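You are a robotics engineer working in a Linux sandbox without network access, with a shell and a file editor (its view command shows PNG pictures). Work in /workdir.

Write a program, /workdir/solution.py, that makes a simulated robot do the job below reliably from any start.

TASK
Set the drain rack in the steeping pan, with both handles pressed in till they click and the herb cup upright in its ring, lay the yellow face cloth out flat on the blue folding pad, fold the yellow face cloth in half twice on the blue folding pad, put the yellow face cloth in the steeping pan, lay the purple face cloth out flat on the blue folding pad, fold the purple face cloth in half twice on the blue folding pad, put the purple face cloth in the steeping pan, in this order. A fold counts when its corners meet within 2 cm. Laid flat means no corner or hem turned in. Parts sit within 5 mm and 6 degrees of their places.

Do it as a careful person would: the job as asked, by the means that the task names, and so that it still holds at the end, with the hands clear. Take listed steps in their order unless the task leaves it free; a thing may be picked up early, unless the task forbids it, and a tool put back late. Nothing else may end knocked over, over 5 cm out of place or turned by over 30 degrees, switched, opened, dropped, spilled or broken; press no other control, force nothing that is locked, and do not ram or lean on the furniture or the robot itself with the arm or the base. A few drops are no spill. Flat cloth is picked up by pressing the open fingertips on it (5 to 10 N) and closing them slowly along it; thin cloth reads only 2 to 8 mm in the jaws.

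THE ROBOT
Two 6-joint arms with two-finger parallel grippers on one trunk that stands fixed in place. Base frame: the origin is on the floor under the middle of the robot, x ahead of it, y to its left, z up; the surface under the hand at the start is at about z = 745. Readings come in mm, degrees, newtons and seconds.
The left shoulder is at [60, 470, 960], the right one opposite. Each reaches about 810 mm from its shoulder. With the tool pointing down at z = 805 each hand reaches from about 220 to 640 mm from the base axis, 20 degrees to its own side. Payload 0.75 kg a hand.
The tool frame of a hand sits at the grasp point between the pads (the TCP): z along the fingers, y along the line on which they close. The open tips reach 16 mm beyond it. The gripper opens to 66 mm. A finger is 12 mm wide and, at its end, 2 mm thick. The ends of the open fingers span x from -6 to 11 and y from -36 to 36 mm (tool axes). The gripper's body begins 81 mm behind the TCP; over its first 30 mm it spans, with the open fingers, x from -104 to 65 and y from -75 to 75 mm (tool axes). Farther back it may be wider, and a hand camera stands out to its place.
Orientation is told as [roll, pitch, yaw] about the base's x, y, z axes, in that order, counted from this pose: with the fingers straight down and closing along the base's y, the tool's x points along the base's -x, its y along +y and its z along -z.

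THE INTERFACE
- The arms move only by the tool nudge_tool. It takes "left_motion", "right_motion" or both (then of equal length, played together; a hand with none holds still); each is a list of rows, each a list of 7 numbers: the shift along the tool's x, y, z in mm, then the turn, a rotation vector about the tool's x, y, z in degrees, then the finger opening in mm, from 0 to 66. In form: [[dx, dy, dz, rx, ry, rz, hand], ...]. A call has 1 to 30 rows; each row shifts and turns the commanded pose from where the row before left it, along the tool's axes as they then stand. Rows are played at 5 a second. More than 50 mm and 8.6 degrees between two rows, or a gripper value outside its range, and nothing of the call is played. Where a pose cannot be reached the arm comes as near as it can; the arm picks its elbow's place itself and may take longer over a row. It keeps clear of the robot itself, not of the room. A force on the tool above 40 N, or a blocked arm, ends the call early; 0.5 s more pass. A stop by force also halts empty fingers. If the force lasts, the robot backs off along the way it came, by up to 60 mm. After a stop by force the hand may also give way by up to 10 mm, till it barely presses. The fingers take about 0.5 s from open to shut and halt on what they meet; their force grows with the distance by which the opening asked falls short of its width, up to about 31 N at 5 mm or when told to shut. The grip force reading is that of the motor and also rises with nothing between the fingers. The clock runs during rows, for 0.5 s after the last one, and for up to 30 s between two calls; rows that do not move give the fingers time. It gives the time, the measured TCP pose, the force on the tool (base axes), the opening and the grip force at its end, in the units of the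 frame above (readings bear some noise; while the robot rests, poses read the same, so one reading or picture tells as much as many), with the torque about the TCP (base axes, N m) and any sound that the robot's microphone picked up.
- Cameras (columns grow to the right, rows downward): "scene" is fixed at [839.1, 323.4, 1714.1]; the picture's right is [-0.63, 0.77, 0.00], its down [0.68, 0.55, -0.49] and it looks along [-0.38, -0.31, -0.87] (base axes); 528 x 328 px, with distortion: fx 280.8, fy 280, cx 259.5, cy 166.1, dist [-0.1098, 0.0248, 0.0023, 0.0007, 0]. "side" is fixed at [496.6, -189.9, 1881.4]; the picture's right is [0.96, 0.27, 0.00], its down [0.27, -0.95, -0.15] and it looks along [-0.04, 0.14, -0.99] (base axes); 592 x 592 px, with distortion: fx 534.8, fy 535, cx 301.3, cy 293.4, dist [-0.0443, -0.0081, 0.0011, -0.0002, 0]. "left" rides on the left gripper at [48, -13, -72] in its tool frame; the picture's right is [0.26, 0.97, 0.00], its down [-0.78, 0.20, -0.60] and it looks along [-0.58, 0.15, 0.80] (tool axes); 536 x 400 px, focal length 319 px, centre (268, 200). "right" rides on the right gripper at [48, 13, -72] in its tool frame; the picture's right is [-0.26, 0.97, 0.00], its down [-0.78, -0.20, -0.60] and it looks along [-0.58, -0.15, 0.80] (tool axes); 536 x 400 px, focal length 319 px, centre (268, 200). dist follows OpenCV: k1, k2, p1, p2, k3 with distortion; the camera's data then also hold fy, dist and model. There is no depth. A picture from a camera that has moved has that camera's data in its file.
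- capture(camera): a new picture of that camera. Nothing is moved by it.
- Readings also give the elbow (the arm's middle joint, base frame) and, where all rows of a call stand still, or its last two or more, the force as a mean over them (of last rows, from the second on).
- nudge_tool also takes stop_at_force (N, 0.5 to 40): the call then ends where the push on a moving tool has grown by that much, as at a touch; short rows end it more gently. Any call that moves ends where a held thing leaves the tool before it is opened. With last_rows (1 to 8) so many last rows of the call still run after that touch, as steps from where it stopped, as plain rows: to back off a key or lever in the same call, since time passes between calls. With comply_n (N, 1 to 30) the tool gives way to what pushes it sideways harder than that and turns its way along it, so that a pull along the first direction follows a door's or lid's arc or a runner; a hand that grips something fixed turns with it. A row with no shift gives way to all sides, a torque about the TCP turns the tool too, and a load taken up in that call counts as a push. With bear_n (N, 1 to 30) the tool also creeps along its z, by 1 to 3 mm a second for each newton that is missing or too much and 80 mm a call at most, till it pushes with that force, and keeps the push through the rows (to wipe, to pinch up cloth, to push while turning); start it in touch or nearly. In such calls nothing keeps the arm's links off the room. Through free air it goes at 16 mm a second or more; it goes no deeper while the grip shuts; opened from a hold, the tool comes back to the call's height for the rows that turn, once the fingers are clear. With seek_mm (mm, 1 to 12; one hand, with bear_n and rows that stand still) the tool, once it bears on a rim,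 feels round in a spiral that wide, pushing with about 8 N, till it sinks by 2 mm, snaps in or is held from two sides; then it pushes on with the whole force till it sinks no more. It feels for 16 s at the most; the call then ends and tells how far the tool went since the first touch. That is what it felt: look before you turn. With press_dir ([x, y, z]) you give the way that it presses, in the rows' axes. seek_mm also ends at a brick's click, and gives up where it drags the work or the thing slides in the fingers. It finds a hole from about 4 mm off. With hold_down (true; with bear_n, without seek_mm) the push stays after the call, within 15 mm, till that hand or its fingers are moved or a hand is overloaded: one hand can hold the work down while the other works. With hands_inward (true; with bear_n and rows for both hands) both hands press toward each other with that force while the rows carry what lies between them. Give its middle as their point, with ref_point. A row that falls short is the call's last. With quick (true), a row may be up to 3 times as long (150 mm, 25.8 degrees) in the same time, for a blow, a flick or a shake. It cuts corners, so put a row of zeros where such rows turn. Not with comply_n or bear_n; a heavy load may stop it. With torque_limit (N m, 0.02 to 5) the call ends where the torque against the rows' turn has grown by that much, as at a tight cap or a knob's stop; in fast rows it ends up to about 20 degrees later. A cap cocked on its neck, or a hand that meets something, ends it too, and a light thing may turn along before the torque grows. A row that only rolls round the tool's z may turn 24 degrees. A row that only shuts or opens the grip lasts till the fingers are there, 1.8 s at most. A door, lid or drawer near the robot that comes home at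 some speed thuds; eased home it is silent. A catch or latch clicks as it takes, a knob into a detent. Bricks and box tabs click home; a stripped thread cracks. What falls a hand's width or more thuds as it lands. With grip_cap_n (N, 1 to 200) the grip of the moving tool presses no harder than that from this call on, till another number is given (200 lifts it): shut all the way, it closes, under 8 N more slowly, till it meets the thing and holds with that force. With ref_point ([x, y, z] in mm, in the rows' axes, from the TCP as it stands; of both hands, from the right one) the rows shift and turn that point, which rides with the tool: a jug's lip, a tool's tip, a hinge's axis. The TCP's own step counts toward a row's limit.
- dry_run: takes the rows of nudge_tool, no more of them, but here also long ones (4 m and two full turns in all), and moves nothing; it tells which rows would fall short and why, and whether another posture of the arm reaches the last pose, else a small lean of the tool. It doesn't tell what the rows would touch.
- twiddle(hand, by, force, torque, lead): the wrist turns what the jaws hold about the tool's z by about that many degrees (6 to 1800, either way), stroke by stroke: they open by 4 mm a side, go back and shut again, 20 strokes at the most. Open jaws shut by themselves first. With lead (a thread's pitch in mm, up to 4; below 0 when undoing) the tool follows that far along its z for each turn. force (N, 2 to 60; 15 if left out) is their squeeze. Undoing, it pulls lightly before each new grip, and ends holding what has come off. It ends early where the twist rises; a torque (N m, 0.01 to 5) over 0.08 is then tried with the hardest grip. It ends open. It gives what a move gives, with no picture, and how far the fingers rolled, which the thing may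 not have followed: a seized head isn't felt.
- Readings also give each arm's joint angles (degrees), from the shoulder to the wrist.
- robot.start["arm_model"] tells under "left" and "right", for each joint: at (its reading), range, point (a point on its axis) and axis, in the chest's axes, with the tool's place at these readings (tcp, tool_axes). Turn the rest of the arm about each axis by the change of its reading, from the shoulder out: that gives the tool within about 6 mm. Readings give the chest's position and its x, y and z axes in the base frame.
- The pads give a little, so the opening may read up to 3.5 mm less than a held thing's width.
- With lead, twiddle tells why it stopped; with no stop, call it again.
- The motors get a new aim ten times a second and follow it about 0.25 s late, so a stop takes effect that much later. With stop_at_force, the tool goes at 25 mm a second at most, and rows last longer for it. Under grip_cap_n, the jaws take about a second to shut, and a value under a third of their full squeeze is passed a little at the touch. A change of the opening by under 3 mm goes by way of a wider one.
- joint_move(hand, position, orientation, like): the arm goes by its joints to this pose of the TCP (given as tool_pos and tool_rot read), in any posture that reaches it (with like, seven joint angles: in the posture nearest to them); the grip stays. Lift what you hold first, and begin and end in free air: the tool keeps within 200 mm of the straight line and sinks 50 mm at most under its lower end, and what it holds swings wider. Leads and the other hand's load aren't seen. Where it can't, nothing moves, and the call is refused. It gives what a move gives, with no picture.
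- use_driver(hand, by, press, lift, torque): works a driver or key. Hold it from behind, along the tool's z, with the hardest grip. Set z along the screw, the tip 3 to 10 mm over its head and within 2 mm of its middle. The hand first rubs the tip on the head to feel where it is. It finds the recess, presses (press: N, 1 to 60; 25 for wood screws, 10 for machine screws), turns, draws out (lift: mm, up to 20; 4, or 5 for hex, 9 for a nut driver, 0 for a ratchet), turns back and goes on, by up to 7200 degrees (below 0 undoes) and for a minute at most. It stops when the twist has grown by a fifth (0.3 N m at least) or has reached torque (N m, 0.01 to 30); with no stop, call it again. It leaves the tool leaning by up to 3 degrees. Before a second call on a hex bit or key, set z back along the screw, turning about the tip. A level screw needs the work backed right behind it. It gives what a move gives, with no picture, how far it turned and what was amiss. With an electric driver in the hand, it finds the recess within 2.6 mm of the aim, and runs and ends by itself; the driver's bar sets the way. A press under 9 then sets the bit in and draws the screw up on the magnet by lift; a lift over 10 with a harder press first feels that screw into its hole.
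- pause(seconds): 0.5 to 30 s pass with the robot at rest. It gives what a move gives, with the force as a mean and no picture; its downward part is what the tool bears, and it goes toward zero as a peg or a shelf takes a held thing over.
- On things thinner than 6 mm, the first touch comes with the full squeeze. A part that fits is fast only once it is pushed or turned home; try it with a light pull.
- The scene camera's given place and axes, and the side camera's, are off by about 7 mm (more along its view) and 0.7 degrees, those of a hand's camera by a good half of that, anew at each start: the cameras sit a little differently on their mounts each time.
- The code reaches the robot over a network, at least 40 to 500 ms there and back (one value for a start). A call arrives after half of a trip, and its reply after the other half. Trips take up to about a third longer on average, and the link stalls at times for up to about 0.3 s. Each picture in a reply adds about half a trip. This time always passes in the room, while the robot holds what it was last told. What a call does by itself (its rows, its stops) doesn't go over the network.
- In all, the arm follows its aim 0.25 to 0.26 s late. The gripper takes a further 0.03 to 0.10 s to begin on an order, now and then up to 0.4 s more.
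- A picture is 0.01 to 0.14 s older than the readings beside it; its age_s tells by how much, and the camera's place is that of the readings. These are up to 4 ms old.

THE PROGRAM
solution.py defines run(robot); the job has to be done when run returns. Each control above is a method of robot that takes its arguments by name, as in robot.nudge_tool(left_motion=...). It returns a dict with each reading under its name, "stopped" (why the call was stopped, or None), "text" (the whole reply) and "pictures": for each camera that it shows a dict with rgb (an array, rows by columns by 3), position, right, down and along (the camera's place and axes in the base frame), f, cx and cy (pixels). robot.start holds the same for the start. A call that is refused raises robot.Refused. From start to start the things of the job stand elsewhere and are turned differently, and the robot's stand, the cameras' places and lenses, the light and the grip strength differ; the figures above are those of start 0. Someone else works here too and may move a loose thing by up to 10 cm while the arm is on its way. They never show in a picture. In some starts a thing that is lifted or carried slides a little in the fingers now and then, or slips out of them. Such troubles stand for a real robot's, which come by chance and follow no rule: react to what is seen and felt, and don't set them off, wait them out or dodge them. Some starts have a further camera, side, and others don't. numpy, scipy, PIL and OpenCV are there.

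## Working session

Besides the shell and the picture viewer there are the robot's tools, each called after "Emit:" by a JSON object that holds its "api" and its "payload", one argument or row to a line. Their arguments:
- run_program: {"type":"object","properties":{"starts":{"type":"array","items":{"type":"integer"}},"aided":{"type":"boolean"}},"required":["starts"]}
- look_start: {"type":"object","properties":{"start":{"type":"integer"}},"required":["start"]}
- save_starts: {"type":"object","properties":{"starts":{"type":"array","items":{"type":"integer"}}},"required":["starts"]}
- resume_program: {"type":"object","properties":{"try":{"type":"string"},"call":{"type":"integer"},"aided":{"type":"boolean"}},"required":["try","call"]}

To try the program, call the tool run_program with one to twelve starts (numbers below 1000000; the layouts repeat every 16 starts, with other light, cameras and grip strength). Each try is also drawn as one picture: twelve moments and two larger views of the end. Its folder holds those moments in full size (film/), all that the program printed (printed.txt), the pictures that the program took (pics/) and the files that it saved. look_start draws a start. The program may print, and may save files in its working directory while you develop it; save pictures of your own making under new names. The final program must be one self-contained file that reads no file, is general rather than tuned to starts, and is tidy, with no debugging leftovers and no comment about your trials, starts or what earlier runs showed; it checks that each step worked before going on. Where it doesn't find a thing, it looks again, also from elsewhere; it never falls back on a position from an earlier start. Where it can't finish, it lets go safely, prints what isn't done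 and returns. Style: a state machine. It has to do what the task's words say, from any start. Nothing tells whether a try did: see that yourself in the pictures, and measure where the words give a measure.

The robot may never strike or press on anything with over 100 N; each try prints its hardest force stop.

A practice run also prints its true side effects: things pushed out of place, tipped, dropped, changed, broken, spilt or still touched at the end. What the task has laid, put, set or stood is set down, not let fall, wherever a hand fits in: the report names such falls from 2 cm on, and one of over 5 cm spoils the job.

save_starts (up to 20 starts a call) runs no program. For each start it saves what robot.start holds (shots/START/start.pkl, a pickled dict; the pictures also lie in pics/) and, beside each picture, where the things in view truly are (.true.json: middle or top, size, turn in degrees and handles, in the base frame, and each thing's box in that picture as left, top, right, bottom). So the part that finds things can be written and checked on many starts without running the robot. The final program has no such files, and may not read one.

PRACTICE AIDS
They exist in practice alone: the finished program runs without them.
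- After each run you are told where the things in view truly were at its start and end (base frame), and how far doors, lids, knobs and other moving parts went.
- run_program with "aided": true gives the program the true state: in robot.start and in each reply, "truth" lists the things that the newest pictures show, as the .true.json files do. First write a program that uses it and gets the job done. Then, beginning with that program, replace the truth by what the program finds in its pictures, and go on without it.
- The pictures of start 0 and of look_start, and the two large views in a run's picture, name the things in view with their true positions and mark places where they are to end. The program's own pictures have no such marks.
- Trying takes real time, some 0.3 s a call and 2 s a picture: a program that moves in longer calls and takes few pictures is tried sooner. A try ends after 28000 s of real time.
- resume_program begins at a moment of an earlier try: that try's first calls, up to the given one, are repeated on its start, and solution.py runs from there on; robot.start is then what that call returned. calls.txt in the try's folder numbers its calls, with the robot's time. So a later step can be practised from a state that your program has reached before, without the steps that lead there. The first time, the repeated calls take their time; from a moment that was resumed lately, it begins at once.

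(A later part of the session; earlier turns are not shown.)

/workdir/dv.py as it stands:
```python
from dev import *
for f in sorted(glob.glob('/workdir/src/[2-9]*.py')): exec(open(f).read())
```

View /workdir/tmp/a.png

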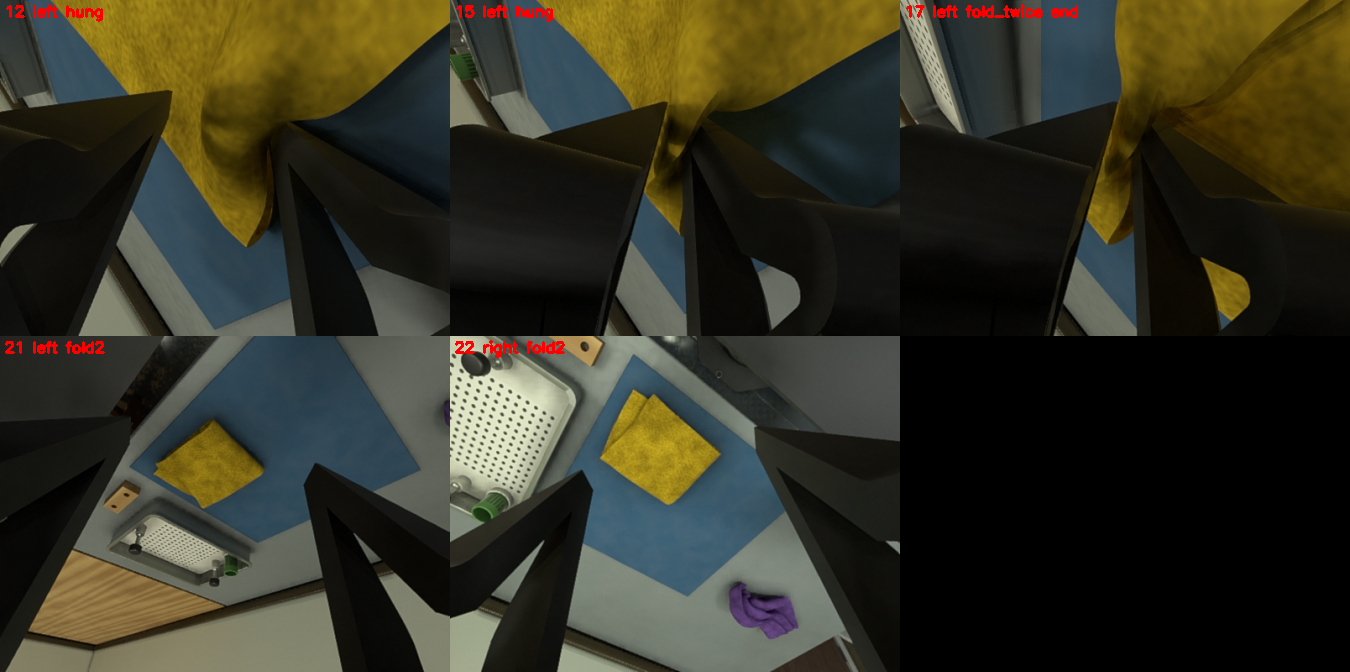

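```bash
cd /workdir
./py tmp/s1.py 013 | cut -c1-250; cat tmp/s3.py; cat exp/c3.py
```

```text
start0 
   yellow span 36 end_rim -6 25 h(343) 38 S 33 h(348) 41 S!fing 26 h!clot 25 h(225) 32 h!clot 31 h!clot 32 h!clot 32 h(344)
start1 
   yellow span 30 end_rim -6 23 h!fing 28 h!clot 29 h(313>323) 48 S 63 S 96F F1 48 F2 29 ST 
   purple span 30 end_rim 5 29 h!clot 31 h!clot 31 h!clot 31 h!clot 31 h!clot 31 h!clot 31 h!clot 31 h!clot 31 h!clot 31 h!clot
start2 
   yellow span 42 end_rim 5 25 h(230) 25 h!clot 25 h(243) 33 h(275) 49 h(318) 52 S 58 S 88 S 96 S 90 S
start3 
   yellow span 36 end_rim 5 20 h!clot 22 h(266>275) 49 h!clot 48 h(329>319) 39 S 51 h!clot 51 h(340>312) 40 S!clot 39 h(341>331) 48 S!fing
     pan moved [  8. -14.] seen at 228 open tips-pan [-220.  237.  327.] z [-0.07 -0.06 -1.  ]
start4 
   yellow span 30 end_rim -6 28 h!clot 27 h(336) 46 S!clot 45 h(300) 51 h(314) 37 S 66 S 77 S 71 S!clot 71 S
start5 
   yellow span 42 end_rim -6 26 h(271>277) 34 h(280>308) 45 S 50 h(277>298) 50 h(390>390) 51 S 96 S 95 S 95 S 96 h(390>390)
start6 
   yellow span 36 end_rim 5 25 h(359) 38 S 67 S 94 S 95 S 94 S!clot 92F F1 48 F2 26 ST 
   purple span 36 end_rim -6 28 h(331) 49 S 45 h(359) 41 S 44 h(344) 61 S!clot 62 S 82 S 99 S 91 S!fing
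     pan moved [  6. -25.] seen at 314 open tips-pan [-272.  158.  298.] z [ 0.08  0.09 -0.99]
     pan moved [ 1. -8.] seen at 320 pinched tips-pan [-98. 122.   2.] z [-0.01  0.21 -0.98]
start7 
   yellow span 30 end_rim 5 25 h(276>297) 43 h(373>390) 48 S!clot 48 h(374>390) 65 S!clot 65 S!clot 64 S!clot 64 h(372>385) 50 S 78 S!clot
     pan moved [ 11. -53.] seen at 180 open tips-pan [-267.  152.  305.] z [ 0.06  0.07 -1.  ]
     pan moved [  0. -14.] seen at 186 pinched tips-pan [-115.  106.    9.] z [ 0.04  0.19 -0.98]
start8 
   yellow span 42 end_rim -6 25 h(286) 40 h!clot 40 h(319) 39 S 50 h(351) 50 S 51 h(377) 43 S 59 S 84 S
     pan moved [ 22. -38.] seen at 237 open tips-pan [-234.  197.  325.] z [-0.04 -0.03 -1.  ]
start9 
   yellow span 36 end_rim -6 26 h(338>333) 47 S 39 h(351>364) 34 S 56 S 87 S 97 S 88 S 80 S 89 h!fing
start10 
   yellow span 30 end_rim 5 26 h(298) 43 h!clot 43 h!clot 43 h(390) 40 S!clot 38 h!clot 39 h!clot 39 h!clot 39 h(314) 31 S
     pan moved [  6. -16.] seen at 244 open tips-pan [-269.  142.  283.] z [ 0.12  0.15 -0.98]
start11 
   yellow span 42 end_rim 5 25 h(356>346) 45 S 64 S 87 S 95 S 93 S 95 S 94 h!clot 94 S 96 S
from dv import *
import re,sys
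sys.path.insert(0,'/workdir/tmp')
def top(P,colour,spots,half=215,label=''):
    patch=Patch(P,colour)
    if not patch.found: return np.zeros((431,431,3),np.uint8)
    ch=Chart(patch.middle,half,1.0); im=None
    for p in P:
        v=ch.view(p,CLOTH_Z); v[sample(np.isnan(colour_field(p,colour)),p.project(ch.points(CLOTH_Z)))>0.2]=np.nan
        im=v if im is None else np.where(np.isnan(im),v,im)
    im=np.clip(np.nan_to_num(im)*(1.15 if colour=='yellow' else 1.6),0,255).astype(np.uint8)
    for s,az,span,ok in spots:
        c=heading(az+90)[:2]*span/2; cv2.line(im,tuple(ch.cell(s-c).astype(int)),tuple(ch.cell(s+c).astype(int)),(255,255,255) if ok else (255,0,0),4)
    T=[t for t in P[-1].e['truth'] or [] if t['name']=='face cloth']
    if T:
        t=min(T,key=lambda t:norm(np.array(t['centre'])-patch.middle))
        for c in t['own_corners']: cv2.circle(im,tuple(ch.cell(np.array(c)).astype(int)),6,(0,255,255) if c[2]>754 else (0,140,0),-1)
    return np.ascontiguousarray(im.transpose(1,0,2)[::-1,::-1])
def states(run,s):
    d=f'{run}_start{s}'; L=open(f'runs/{d}/dev.log').read().split('ASSEMBLED')[-1].split('\n'); S=[]; 
    for l in L:
        if l.startswith('=='): colour=l.split()[2]; m=re.search(r'span (\d+)',l); span=int(m[1]) if m else 44
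        m=re.match(r'I \[(\d+)\] (\S+) area (\d+)',l)
        if m: S.append(dict(n=int(m[1]),tag=m[2],area=m[3],colour=colour,spots=[],d=d,s=s))
        m=re.match(r'  P \w corner .*? spot (\[.*?\]) az (\S+) .* jaw (\S+)',l)
        if m and S: S[-1]['spots'].append((np.array(eval(m[1])),int(m[2]),span,float(m[3])>0.7))
    return S
def pictures(st):
    return [p for p in pics(st['d'],st['n']-9,st['n'],('left','right')) if p.tag==st['tag']]
if __name__=='__main__':
    ims=[];lab=[]; cols=10
    for s in map(int,sys.argv[2].split(',')):
        S=[x for x in states(sys.argv[1],s) if len(sys.argv)<4 or x['colour']==sys.argv[3]][:cols]
        for st in S: ims.append(top(pictures(st),st['colour'],st['spots'])); lab.append(f"{s}:{st['n']} {st['area']}")
        while len(ims)%cols: ims.append(np.zeros((431,431,3),np.uint8)); lab.append('')
    sheet(ims,cols=cols,w=198,labels=lab)
import traceback
traced(Laundry,'hang','spread','fold_once','fold_twice','stow','recover')
K={'yellow':0,'purple':1}
_pinch=Laundry.pinch
def pinch2(self,*plans):
    b=self.body
    try: _pinch(self,*plans)
    finally:
        for p in plans:
            h=p.hand; say('  P',h.side[0],'corner',p.corner.point[:2].astype(int),int(p.corner.angle),'spot',p.spot[:2].astype(int),'az',int(p.azimuth),'rel',int(wrap(p.azimuth+90-bearing(p.corner.outward),180)),'lean',p.lean,'off',self.shut_at[h]-p.grip,'F',self.F.get(h),'jaw',h.opening)
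            b.look(h,'pinched')
        tsay(b,K[self.colour],None,'pinched')
Laundry.pinch=pinch2
_play=Body.play
def play2(self,rows,**o):
    r=_play(self,rows,**o)
    if len(next(iter(rows.values())))==13 and all(h.asked<1 for h in rows) and hasattr(self,'W'): self.W.F={h:h.force.round() for h in rows}
    return r
Body.play=play2
_lg=Laundry.let_go
def lg2(self,*hands):
    b=self.body
    if b.tag in('fold_once','fold_twice','stow','spread'):
        for h in hands: b.look(h,b.tag+' end'); say('  E',h.side[0],h.tips,'err',h.pose.p-h.goal.p,h.opening)
        tsay(b,K[self.colour],None,'held')
    _lg(self,*hands)
Laundry.let_go=lg2
_me=Laundry.measure
def me2(self,hand,other):
    a=_me(self,hand,other); b=self.body
    if start_no()%2:
        rows=[[*map(float,hand.command.R.T@vec(x,0,z)),0,0,0,0] for x,z in((0,-80),(0,80),(0,-80),(0,80),(-70,0),(70,0),(-70,0),(70,0),(0,0),(0,0),(0,0))]
        b.play({hand:rows},quick=True); c=_me(self,hand,other); say('  hung',a,'shaken',c,hand.opening); return c
    say('  hung',a,hand.opening); return a
Laundry.measure=me2
def insp(W,tag):
    b=W.body; b.tag=tag; p=W.inspect(); b.tag=''; q=p.quad()
    say(f'I [{b.robot.n}]',tag,'area',int(100*p.area/SIDE**2),'flat',p.lies_flat(),'unseen',len(p.unseen),q and [c.point[:2].astype(int).tolist() for c in q],q and [int(10*c.neatness) for c in q]); tsay(b,K[W.colour])
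    return p
def attempt(W,f,*a):
    try: f(*a); return True
    except Setback as e: W.recover(); return False
def do_cloth(b,pad,A,colour,below):
    n=start_no(); W=b.W=Laundry(b,pad,colour,A.rack,A.posts()); W.F={}
    W.span=(36,30,42)[n%3]; W.end_rim=(-6,5)[(n//2+K[colour])%2]; say('== cloth',colour,'span',W.span,'end_rim',W.end_rim)
    for k in range(10):
        p=insp(W,'open')
        if p.lies_flat() and W.on_pad(-8): break
        attempt(W,W.work_open)
    else: say('NOT FLAT'); return False
    say('FLAT after',k)
    for k in range(2):
        if attempt(W,W.fold_once): break
        insp(W,'again')
    insp(W,'fold1')
    for k in range(2):
        if attempt(W,W.fold_twice): break
        insp(W,'again')
    insp(W,'fold2')
    side=(n+K[colour])%4; say('side',side)
    for k in range(2):
        if attempt(W,W.stow,side,below): break
        insp(W,'again')
    b.tag='stowed'; A.view(A.rack.p,330,-15); tsay(b,K[colour],None,'stowed'); b.tag=''
    b.home[K[colour]]=np.array(tcloth(b,K[colour])['centre'])
    return True
def run(robot):
    try:
        b,A=quiet_assembly(robot); b.tag=''
        rough=rough_pad(b.look('scene'))
        b.travel({h:[h.viewpoint(rough,520,12)] for h in b.hands},speed=220,spin=38,opening=OPEN)
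        pad=find_pad([b.look(h) for h in b.hands]); say('pad',pad and pad.p); pad=pad or Pose(rough,np.eye(3))
        if do_cloth(b,pad,A,'yellow',0): do_cloth(b,pad,A,'purple',14)
    except Exception: say(traceback.format_exc()[-700:])
```

```bash
cd /workdir; cat src/60_assembly.py
```

```text
# ---------------------------------------------------------------- the rack, its handles and the cup

PIN_LENGTH, RING_DEPTH = 18.0, 12.0
SEATED_TOP = UP * (HANDLE_LENGTH - PIN_LENGTH)
KNOB_MIDDLE = UP * -9.0
CARRY_Z = 852.0
PECKS = np.array([(0, 0), (0, 0), (0, 2), (0, -2), (2.5, 0), (-2.5, 0), (2.5, 2.5), (-2.5, -2.5), (2.5, -2.5), (-2.5, 2.5),
                  (5, 0), (-5, 0)]) @ np.eye(2, 3)
DIP = ((9, 4, -5, -10, 52), (9, 4, -5, -10, 31), (9, 4, 2, -10, 30), (9, 2, 1.5, -8, 18), (9, 0, 0, 3, 12),
       (3, 0, 0, 2, 6), (0, 0, 0, 0, -3))
SURVEY_POINTS = ((330, -500), (330, -330), (350, -170), (370, 0), (520, -200), (520, -500))


class Setback(Exception):
    """A step did not work; the state machine looks again and retries."""


class Part:
    """What the hand needs to know of an upright round part."""

    def __init__(self, name, field, profiles, length, width, depth, press):
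        self.name, self.field, self.profiles = name, field, profiles
        self.length, self.width, self.depth, self.press = length, width, depth, press

    def fit(self, pictures, top, reach):
        """The place of its top when it stands upright near a place, and how clearly it shows."""
        pose, score = fit_round([(picture, WORLD) for picture in pictures], self.field, self.profiles[:1],
                                Pose(top, np.eye(3)), (*reach, 0, 0))
        return pose.p, score

    def in_hand(self, pictures, held):
        """Its pose in the hand: the one given, unless the pictures show that it has slid or swung."""
        views = [(picture, picture.tool) for picture in pictures]
        same = fit_round(views, self.field, self.profiles, held, (1.5, 1, 1.5, 1.5, 2))[1]
        other, score = fit_round(views, self.field, self.profiles, held, (8, 1.5, 10, 2, 45))
        return other if score > 1.15 * same + 0.02 else held


HANDLE = Part("handle", blackness, (KNOB, *SHANK), HANDLE_LENGTH, 28.0, PIN_LENGTH, 18.0)
HERB_CUP = Part("herb cup", greenness, (CUP,), CUP_HEIGHT, 36.0, RING_DEPTH, 2.0)


class Assembly:
    """Sets the rack in the pan and fits its parts, all with the right hand."""

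    def __init__(self, body, rack):
        self.body, self.hand = body, body.right
        self.rack, self.pan, self.cup, self.knobs = rack, None, None, []
        self.seated = [False, False]
        self.ring_votes, self.taken_at = [], None

    def see_rack(self, picture, trust=5.0):
        seen = locate_rack(picture, self.rack.p[2], self.rack, trust)
        if seen is not None:
            self.rack = turned_like(seen, self.rack)
            self.ring_votes.append([ring_relief(picture, pose) for pose in (self.rack, self.rack @ HALF_TURN)])
        return seen is not None

    def rack_stays(self, picture):
        """False if the holes that a near picture shows are not where the rack was seen."""
        seen = locate_rack(picture, self.rack.p[2], self.rack, 1000)
        return seen is None or np.abs(turned_like(seen, self.rack).apply(SOCKETS) - self.rack.apply(SOCKETS)).max(1).min() < 4

    def ring(self):
        here, there = np.nanmedian(np.vstack([self.ring_votes, np.zeros(2)]), 0)
        return (self.rack if here > there else self.rack @ HALF_TURN).apply(RING)

    def seat_of(self, index):
        return self.rack.apply(SOCKETS[index] + SEATED_TOP)

    def rack_in_pan(self):
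        if self.pan is None:
            return False
        return norm((self.rack.p - self.pan.p)[:2]) < 12 and self.rack.p[2] < PAD_Z + 4 and self.rack.R[2, 2] > 0.9994

    def posts(self, *but):
        """Everything that stands up from the bench, except at the places given."""
        posts = [(*top, 14) for top in self.knobs + [self.seat_of(i) for i in (0, 1) if self.seated[i]]]
        posts += [(*self.rack.apply(socket), 11) for socket in SOCKETS]
        posts += [(*self.cup, 18)] if self.cup is not None else []
        posts = [post for post in posts if all(norm(post[:2] - place[:2]) > 15 for place in but)]
        return posts + [(*point, 5) for point in self.pan.apply(rectangle(RIM_INNER + 4, RIM_Z - PAD_Z, 8)[0])]

    def view(self, point, distance=340.0, lean=-10.0, twist=0.0):
        hand = self.hand
        if hand.pose.p[2] < 900:
            self.body.go(hand, hand.pose.shifted(UP * (910 - hand.pose.p[2])), ease=False)
        self.body.go(hand, hand.viewpoint(point, distance, lean, 0, twist), speed=200, spin=36)
        return self.body.look(hand)

    def survey(self, shift=vec(0, 0)):
        """Look over the bench for the rack, the pan, the cup and the loose handles."""
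        pictures = [self.view(vec(*(shift + point), 790)) for point in SURVEY_POINTS]
        if not any([self.see_rack(picture) for picture in pictures]):
            raise Setback("the rack was not seen")
        pan, clearness = spot_pan(pictures)
        if clearness < 0.25:
            raise Setback("the pan was not seen")
        self.pan = fit_pan(pictures, pan)[0]
        (cup, score), = spot_uprights(pictures, greenness, 18, 797, 1)
        self.cup = vec(*cup[:2], TABLE_Z + CUP_HEIGHT) if score > 0.35 else None
        self.knobs = [vec(*place[:2], TABLE_Z + HANDLE_LENGTH + 2)
                      for place, score in spot_uprights(pictures, blackness, 14, 805, 5)
                      if score > 0.45 and (np.abs(self.rack.inverse().apply(place)[:2]) > RACK_HALF).any()]
        self.knobs = self.knobs[:self.seated.count(False)]

    def take(self, part, top, target):
        """Pick a part up for a place; gives its top's pose in the hand, and the azimuth for that place."""
        body, hand, opening = self.body, self.hand, part.width + 22
        posts = self.posts(top, target)
        pictures = [self.view(top, 210, -18)]
        top, score = part.fit(pictures, top, (12, 12, 0))
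        if score < 0.3:
            raise Setback(f"the {part.name} is no longer where it was seen")
        lean, take, put = plan_transfer(hand, top + KNOB_MIDDLE, target + KNOB_MIDDLE, opening, posts)
        R = tilted(take, lean)
        body.go(hand, gripping(top + UP * 60, R), gripping(top + UP * 28, R), opening=opening, speed=130)
        for stage in range(2):
            pictures.append(body.look(hand))
            top = part.fit(pictures, top, (3, 3, 3.5 - stage))[0]
            if part.fit(pictures[-1:], top, (1, 1, 0))[1] < 0.2:
                raise Setback(f"the {part.name} was moved")
            if stage == 0:
                body.go(hand, gripping(top + KNOB_MIDDLE, R), speed=60)
                body.settle({hand: gripping(top + KNOB_MIDDLE, R)})
        body.grip([hand], 0, 1.0)
        if abs(hand.opening - part.width + 1.5) > 4:
            raise Setback(f"the {part.name} was missed")
        self.taken_at = hand.pose
        held = hand.pose.inverse() @ Pose(top, turn(UP * take))
        held.p[1] = 0
        return held, put

    def carry(self, part, *poses, **options):
        """Move with a part in the hand; a stop by force is tried once more, since a stretched arm reads its own friction."""
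        stopped = self.body.go(self.hand, *poses, **options)
        if stopped and self.hand.opening > part.width - 7 and "left the tool" not in stopped:
            ahead = int(np.argmin([norm(pose.p - self.hand.pose.p) for pose in poses]))
            stopped = self.body.go(self.hand, *poses[ahead:], **dict(options, speed=50, spin=14))
        if stopped or self.hand.opening < part.width - 7:
            raise Setback(f"the {part.name} slipped or met something")

    def let_go(self):
        """After a setback: put back what the hand still holds, open, and rise."""
        body, hand = self.body, self.hand
        if self.taken_at is not None:
            body.grip([hand], 0, 0.4)
            if hand.opening > 15:
                high = max(hand.pose.p[2], self.taken_at.p[2] + 85)
                body.go(hand, *[Pose(vec(*pose.p[:2], high), pose.R) for pose in (hand.pose, self.taken_at)], speed=100)
                body.go(hand, self.taken_at, speed=50, free=False)
        self.release(max(hand.opening, 28))

    def release(self, width):
        self.taken_at = None
        self.body.grip([self.hand], width + 20, 0.6)
        self.body.go(self.hand, self.hand.pose.shifted(UP * 60), speed=100)

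    def insert(self, part, top, mouth):
        """Take a part and set its foot into an opening of the rack."""
        body, hand = self.body, self.hand
        held, azimuth = self.take(part, top, mouth() + UP * (part.length - part.depth))

        def over(height, aside=np.zeros(3)):
            upright = Pose(mouth() + UP * (part.length + height), turn(UP * azimuth))
            return upright.shifted(upright.R @ aside) @ held.inverse()

        def sunk():
            return over(0).p[2] - hand.pose.p[2]

        def lookout():
            sight = hand.mount.p + 330 * unit(TIP_MIDDLE - hand.mount.p)
            point = self.rack.p - over(0).R @ sight
            return Pose(level(point, max(point[2], over(CARRY_Z - mouth()[2]).p[2])), over(0).R)

        self.carry(part, Pose(level(hand.pose.p, lookout().p[2]), hand.pose.R), lookout(), speed=130)
        pictures = [body.look(hand)]
        self.see_rack(pictures[0])
        self.carry(part, over(CARRY_Z - mouth()[2]), over(25), speed=110)
        body.heard = ""
        for aside in PECKS:
            pictures = [pictures[-1], body.look(hand)]
            if not self.rack_stays(pictures[-1]):
                raise Setback("the rack was moved")
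            held = part.in_hand(pictures, held)
            self.carry(part, over(8, aside), speed=60, spin=14)
            body.settle({hand: over(8, aside)})
            body.go(hand, over(-10, aside), speed=18, free=False, ease=False)
            if 1.8 < sunk() < 6:
                body.go(hand, *[over(-11, aside + vec(0, side, 0)) for side in (2, -2, 0)], speed=8, free=False, ease=False)
            if sunk() >= 6:
                break
            self.carry(part, over(40), speed=60)
            pictures.append(body.look(hand))
            self.carry(part, over(18), speed=60)
        else:
            raise Setback(f"the {part.name} did not find its hole")
        for lead in np.arange(min(part.press, 6), part.press + 1, 4):
            body.go(hand, over(-part.depth - lead, aside), speed=25, free=False, ease=False)
            if "snap" in body.heard:
                break
        body.go(hand, hand.pose, free=False)
        self.release(part.width)

    def press_on(self, top):
        """Push a knob down with the shut fingertips."""
        body, hand = self.body, self.hand
        R = hand.pose.R
        body.go(hand, Pose(top + UP * 15 - R @ TIP_MIDDLE, R), opening=0)
        for lead in (8, 14, 19):
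            body.go(hand, Pose(top - UP * lead - R @ TIP_MIDDLE, R), speed=25, free=False, ease=False)
            if "snap" in body.heard:
                break
        body.go(hand, hand.pose.shifted(UP * 70), opening=OPEN)

    def fit_handle(self):
        if not self.knobs:
            raise Setback("no loose handle was seen")
        index = min((i for i in (0, 1) if not self.seated[i]), key=lambda i: norm(self.seat_of(i) - self.hand.shoulder))
        self.knobs.sort(key=lambda top: norm(top - self.rack.p))
        self.insert(HANDLE, self.knobs.pop(0), lambda: self.rack.apply(SOCKETS[index]))
        if "snap" not in self.body.heard:
            self.press_on(self.seat_of(index))
        if "snap" not in self.body.heard:
            raise Setback("the handle did not click")
        self.seated[index] = True

    def fit_cup(self):
        if self.cup is None:
            raise Setback("the herb cup was not seen")
        self.insert(HERB_CUP, self.cup, self.ring)
        self.cup = self.ring() + UP * (CUP_HEIGHT - RING_DEPTH)

    def plan_carry(self, index):
        """A grasp on a seated handle that closes along the rack, in the rack's frame, and the rack's pose in the pan."""
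        hand, knob = self.hand, SOCKETS[index] + SEATED_TOP + KNOB_MIDDLE
        posts = self.posts(self.seat_of(index))
        plans = []
        for home in (self.pan, self.pan @ HALF_TURN):
            for azimuth in (0, 180):
                for skew in (-10, 0, 10):
                    for lean in range(-10, 56, 5):
                        grasp = gripping(knob, tilted(azimuth + skew, lean))
                        score = merit(hand, self.rack @ grasp, 48, posts, 10) + merit(hand, home @ grasp, 48, posts, 90)
                        plans.append((score - 0.1 * abs(lean) - 0.5 * abs(skew), len(plans), grasp, home))
        return max(plans)[2:]

    def set_rack(self):
        """Carry the rack by one handle, and dip it into the pan far corner first."""
        body, hand, index = self.body, self.hand, self.seated.index(True)
        views = [self.view(self.pan.apply(vec(0, along, 40)), 330, -20, twist) for along, twist in ((-50, 20), (50, -20))]
        self.pan, clearness = fit_pan(views, self.pan)
        if clearness < 0.2:
            raise Setback("the pan is no longer where it was seen")
        if not self.see_rack(self.view((self.rack.p + self.seat_of(index)) / 2, 300, 0)):
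            raise Setback("the rack is no longer where it was seen")
        grasp, home = self.plan_carry(index)
        body.go(hand, (self.rack @ grasp).shifted(UP * 100), (self.rack @ grasp).shifted(UP * 30), opening=48)
        knob, score = HANDLE.fit([body.look(hand)], self.seat_of(index), (5, 5, 0))
        if score < 0.3:
            raise Setback("the rack was moved")
        self.rack = self.rack.shifted(knob - self.seat_of(index))
        body.go(hand, self.rack @ grasp, speed=60)
        body.settle({hand: self.rack @ grasp})
        body.grip([hand], 0, 1.0)
        self.taken_at, grasp = hand.pose, self.rack.inverse() @ hand.pose
        level = Pose(vec(*self.rack.p[:2], PAD_Z + 85), turn(UP * bearing(self.rack.R[:, 0])))
        self.carry(HANDLE, level @ grasp, home.shifted(UP * 85) @ grasp, speed=110, spin=26)
        self.rack = hand.pose @ grasp.inverse()
        knob = self.seat_of(index)
        if self.see_rack(body.look(hand), trust=100) and norm(self.seat_of(index) - knob) < 9:
            self.rack = self.rack.shifted((knob - self.seat_of(index)) * (0.5, 0.5, 1))
            grasp = self.rack.inverse() @ hand.pose
        far, way = 1 - 2 * index, []
        corner = vec(RACK_HALF[0], far * RACK_HALF[1], 6)
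        for pitch, roll, aside, ahead, height in DIP:
            R = turn([-far * pitch, 0, 0]) @ turn([0, roll, 0])
            way.append(home @ Pose(corner + vec(aside, far * ahead, height) - R @ corner, R) @ grasp)
        self.carry(HANDLE, way[0], speed=70, spin=14)
        self.carry(HANDLE, *way[1:], speed=30, spin=7, free=False, ease=False)
        self.rack = hand.pose @ grasp.inverse()
        self.release(HANDLE.width)
        if not self.see_rack(self.view(self.rack.p, 300, -15)) or not self.rack_in_pan():
            raise Setback("the rack does not sit in the pan")
        self.pan = self.rack
```

```bash
cd /workdir; timeout 200 ./py tmp/s3.py 013 2,4,5,7,8,9,11 yellow
```

```text
(no output)
```

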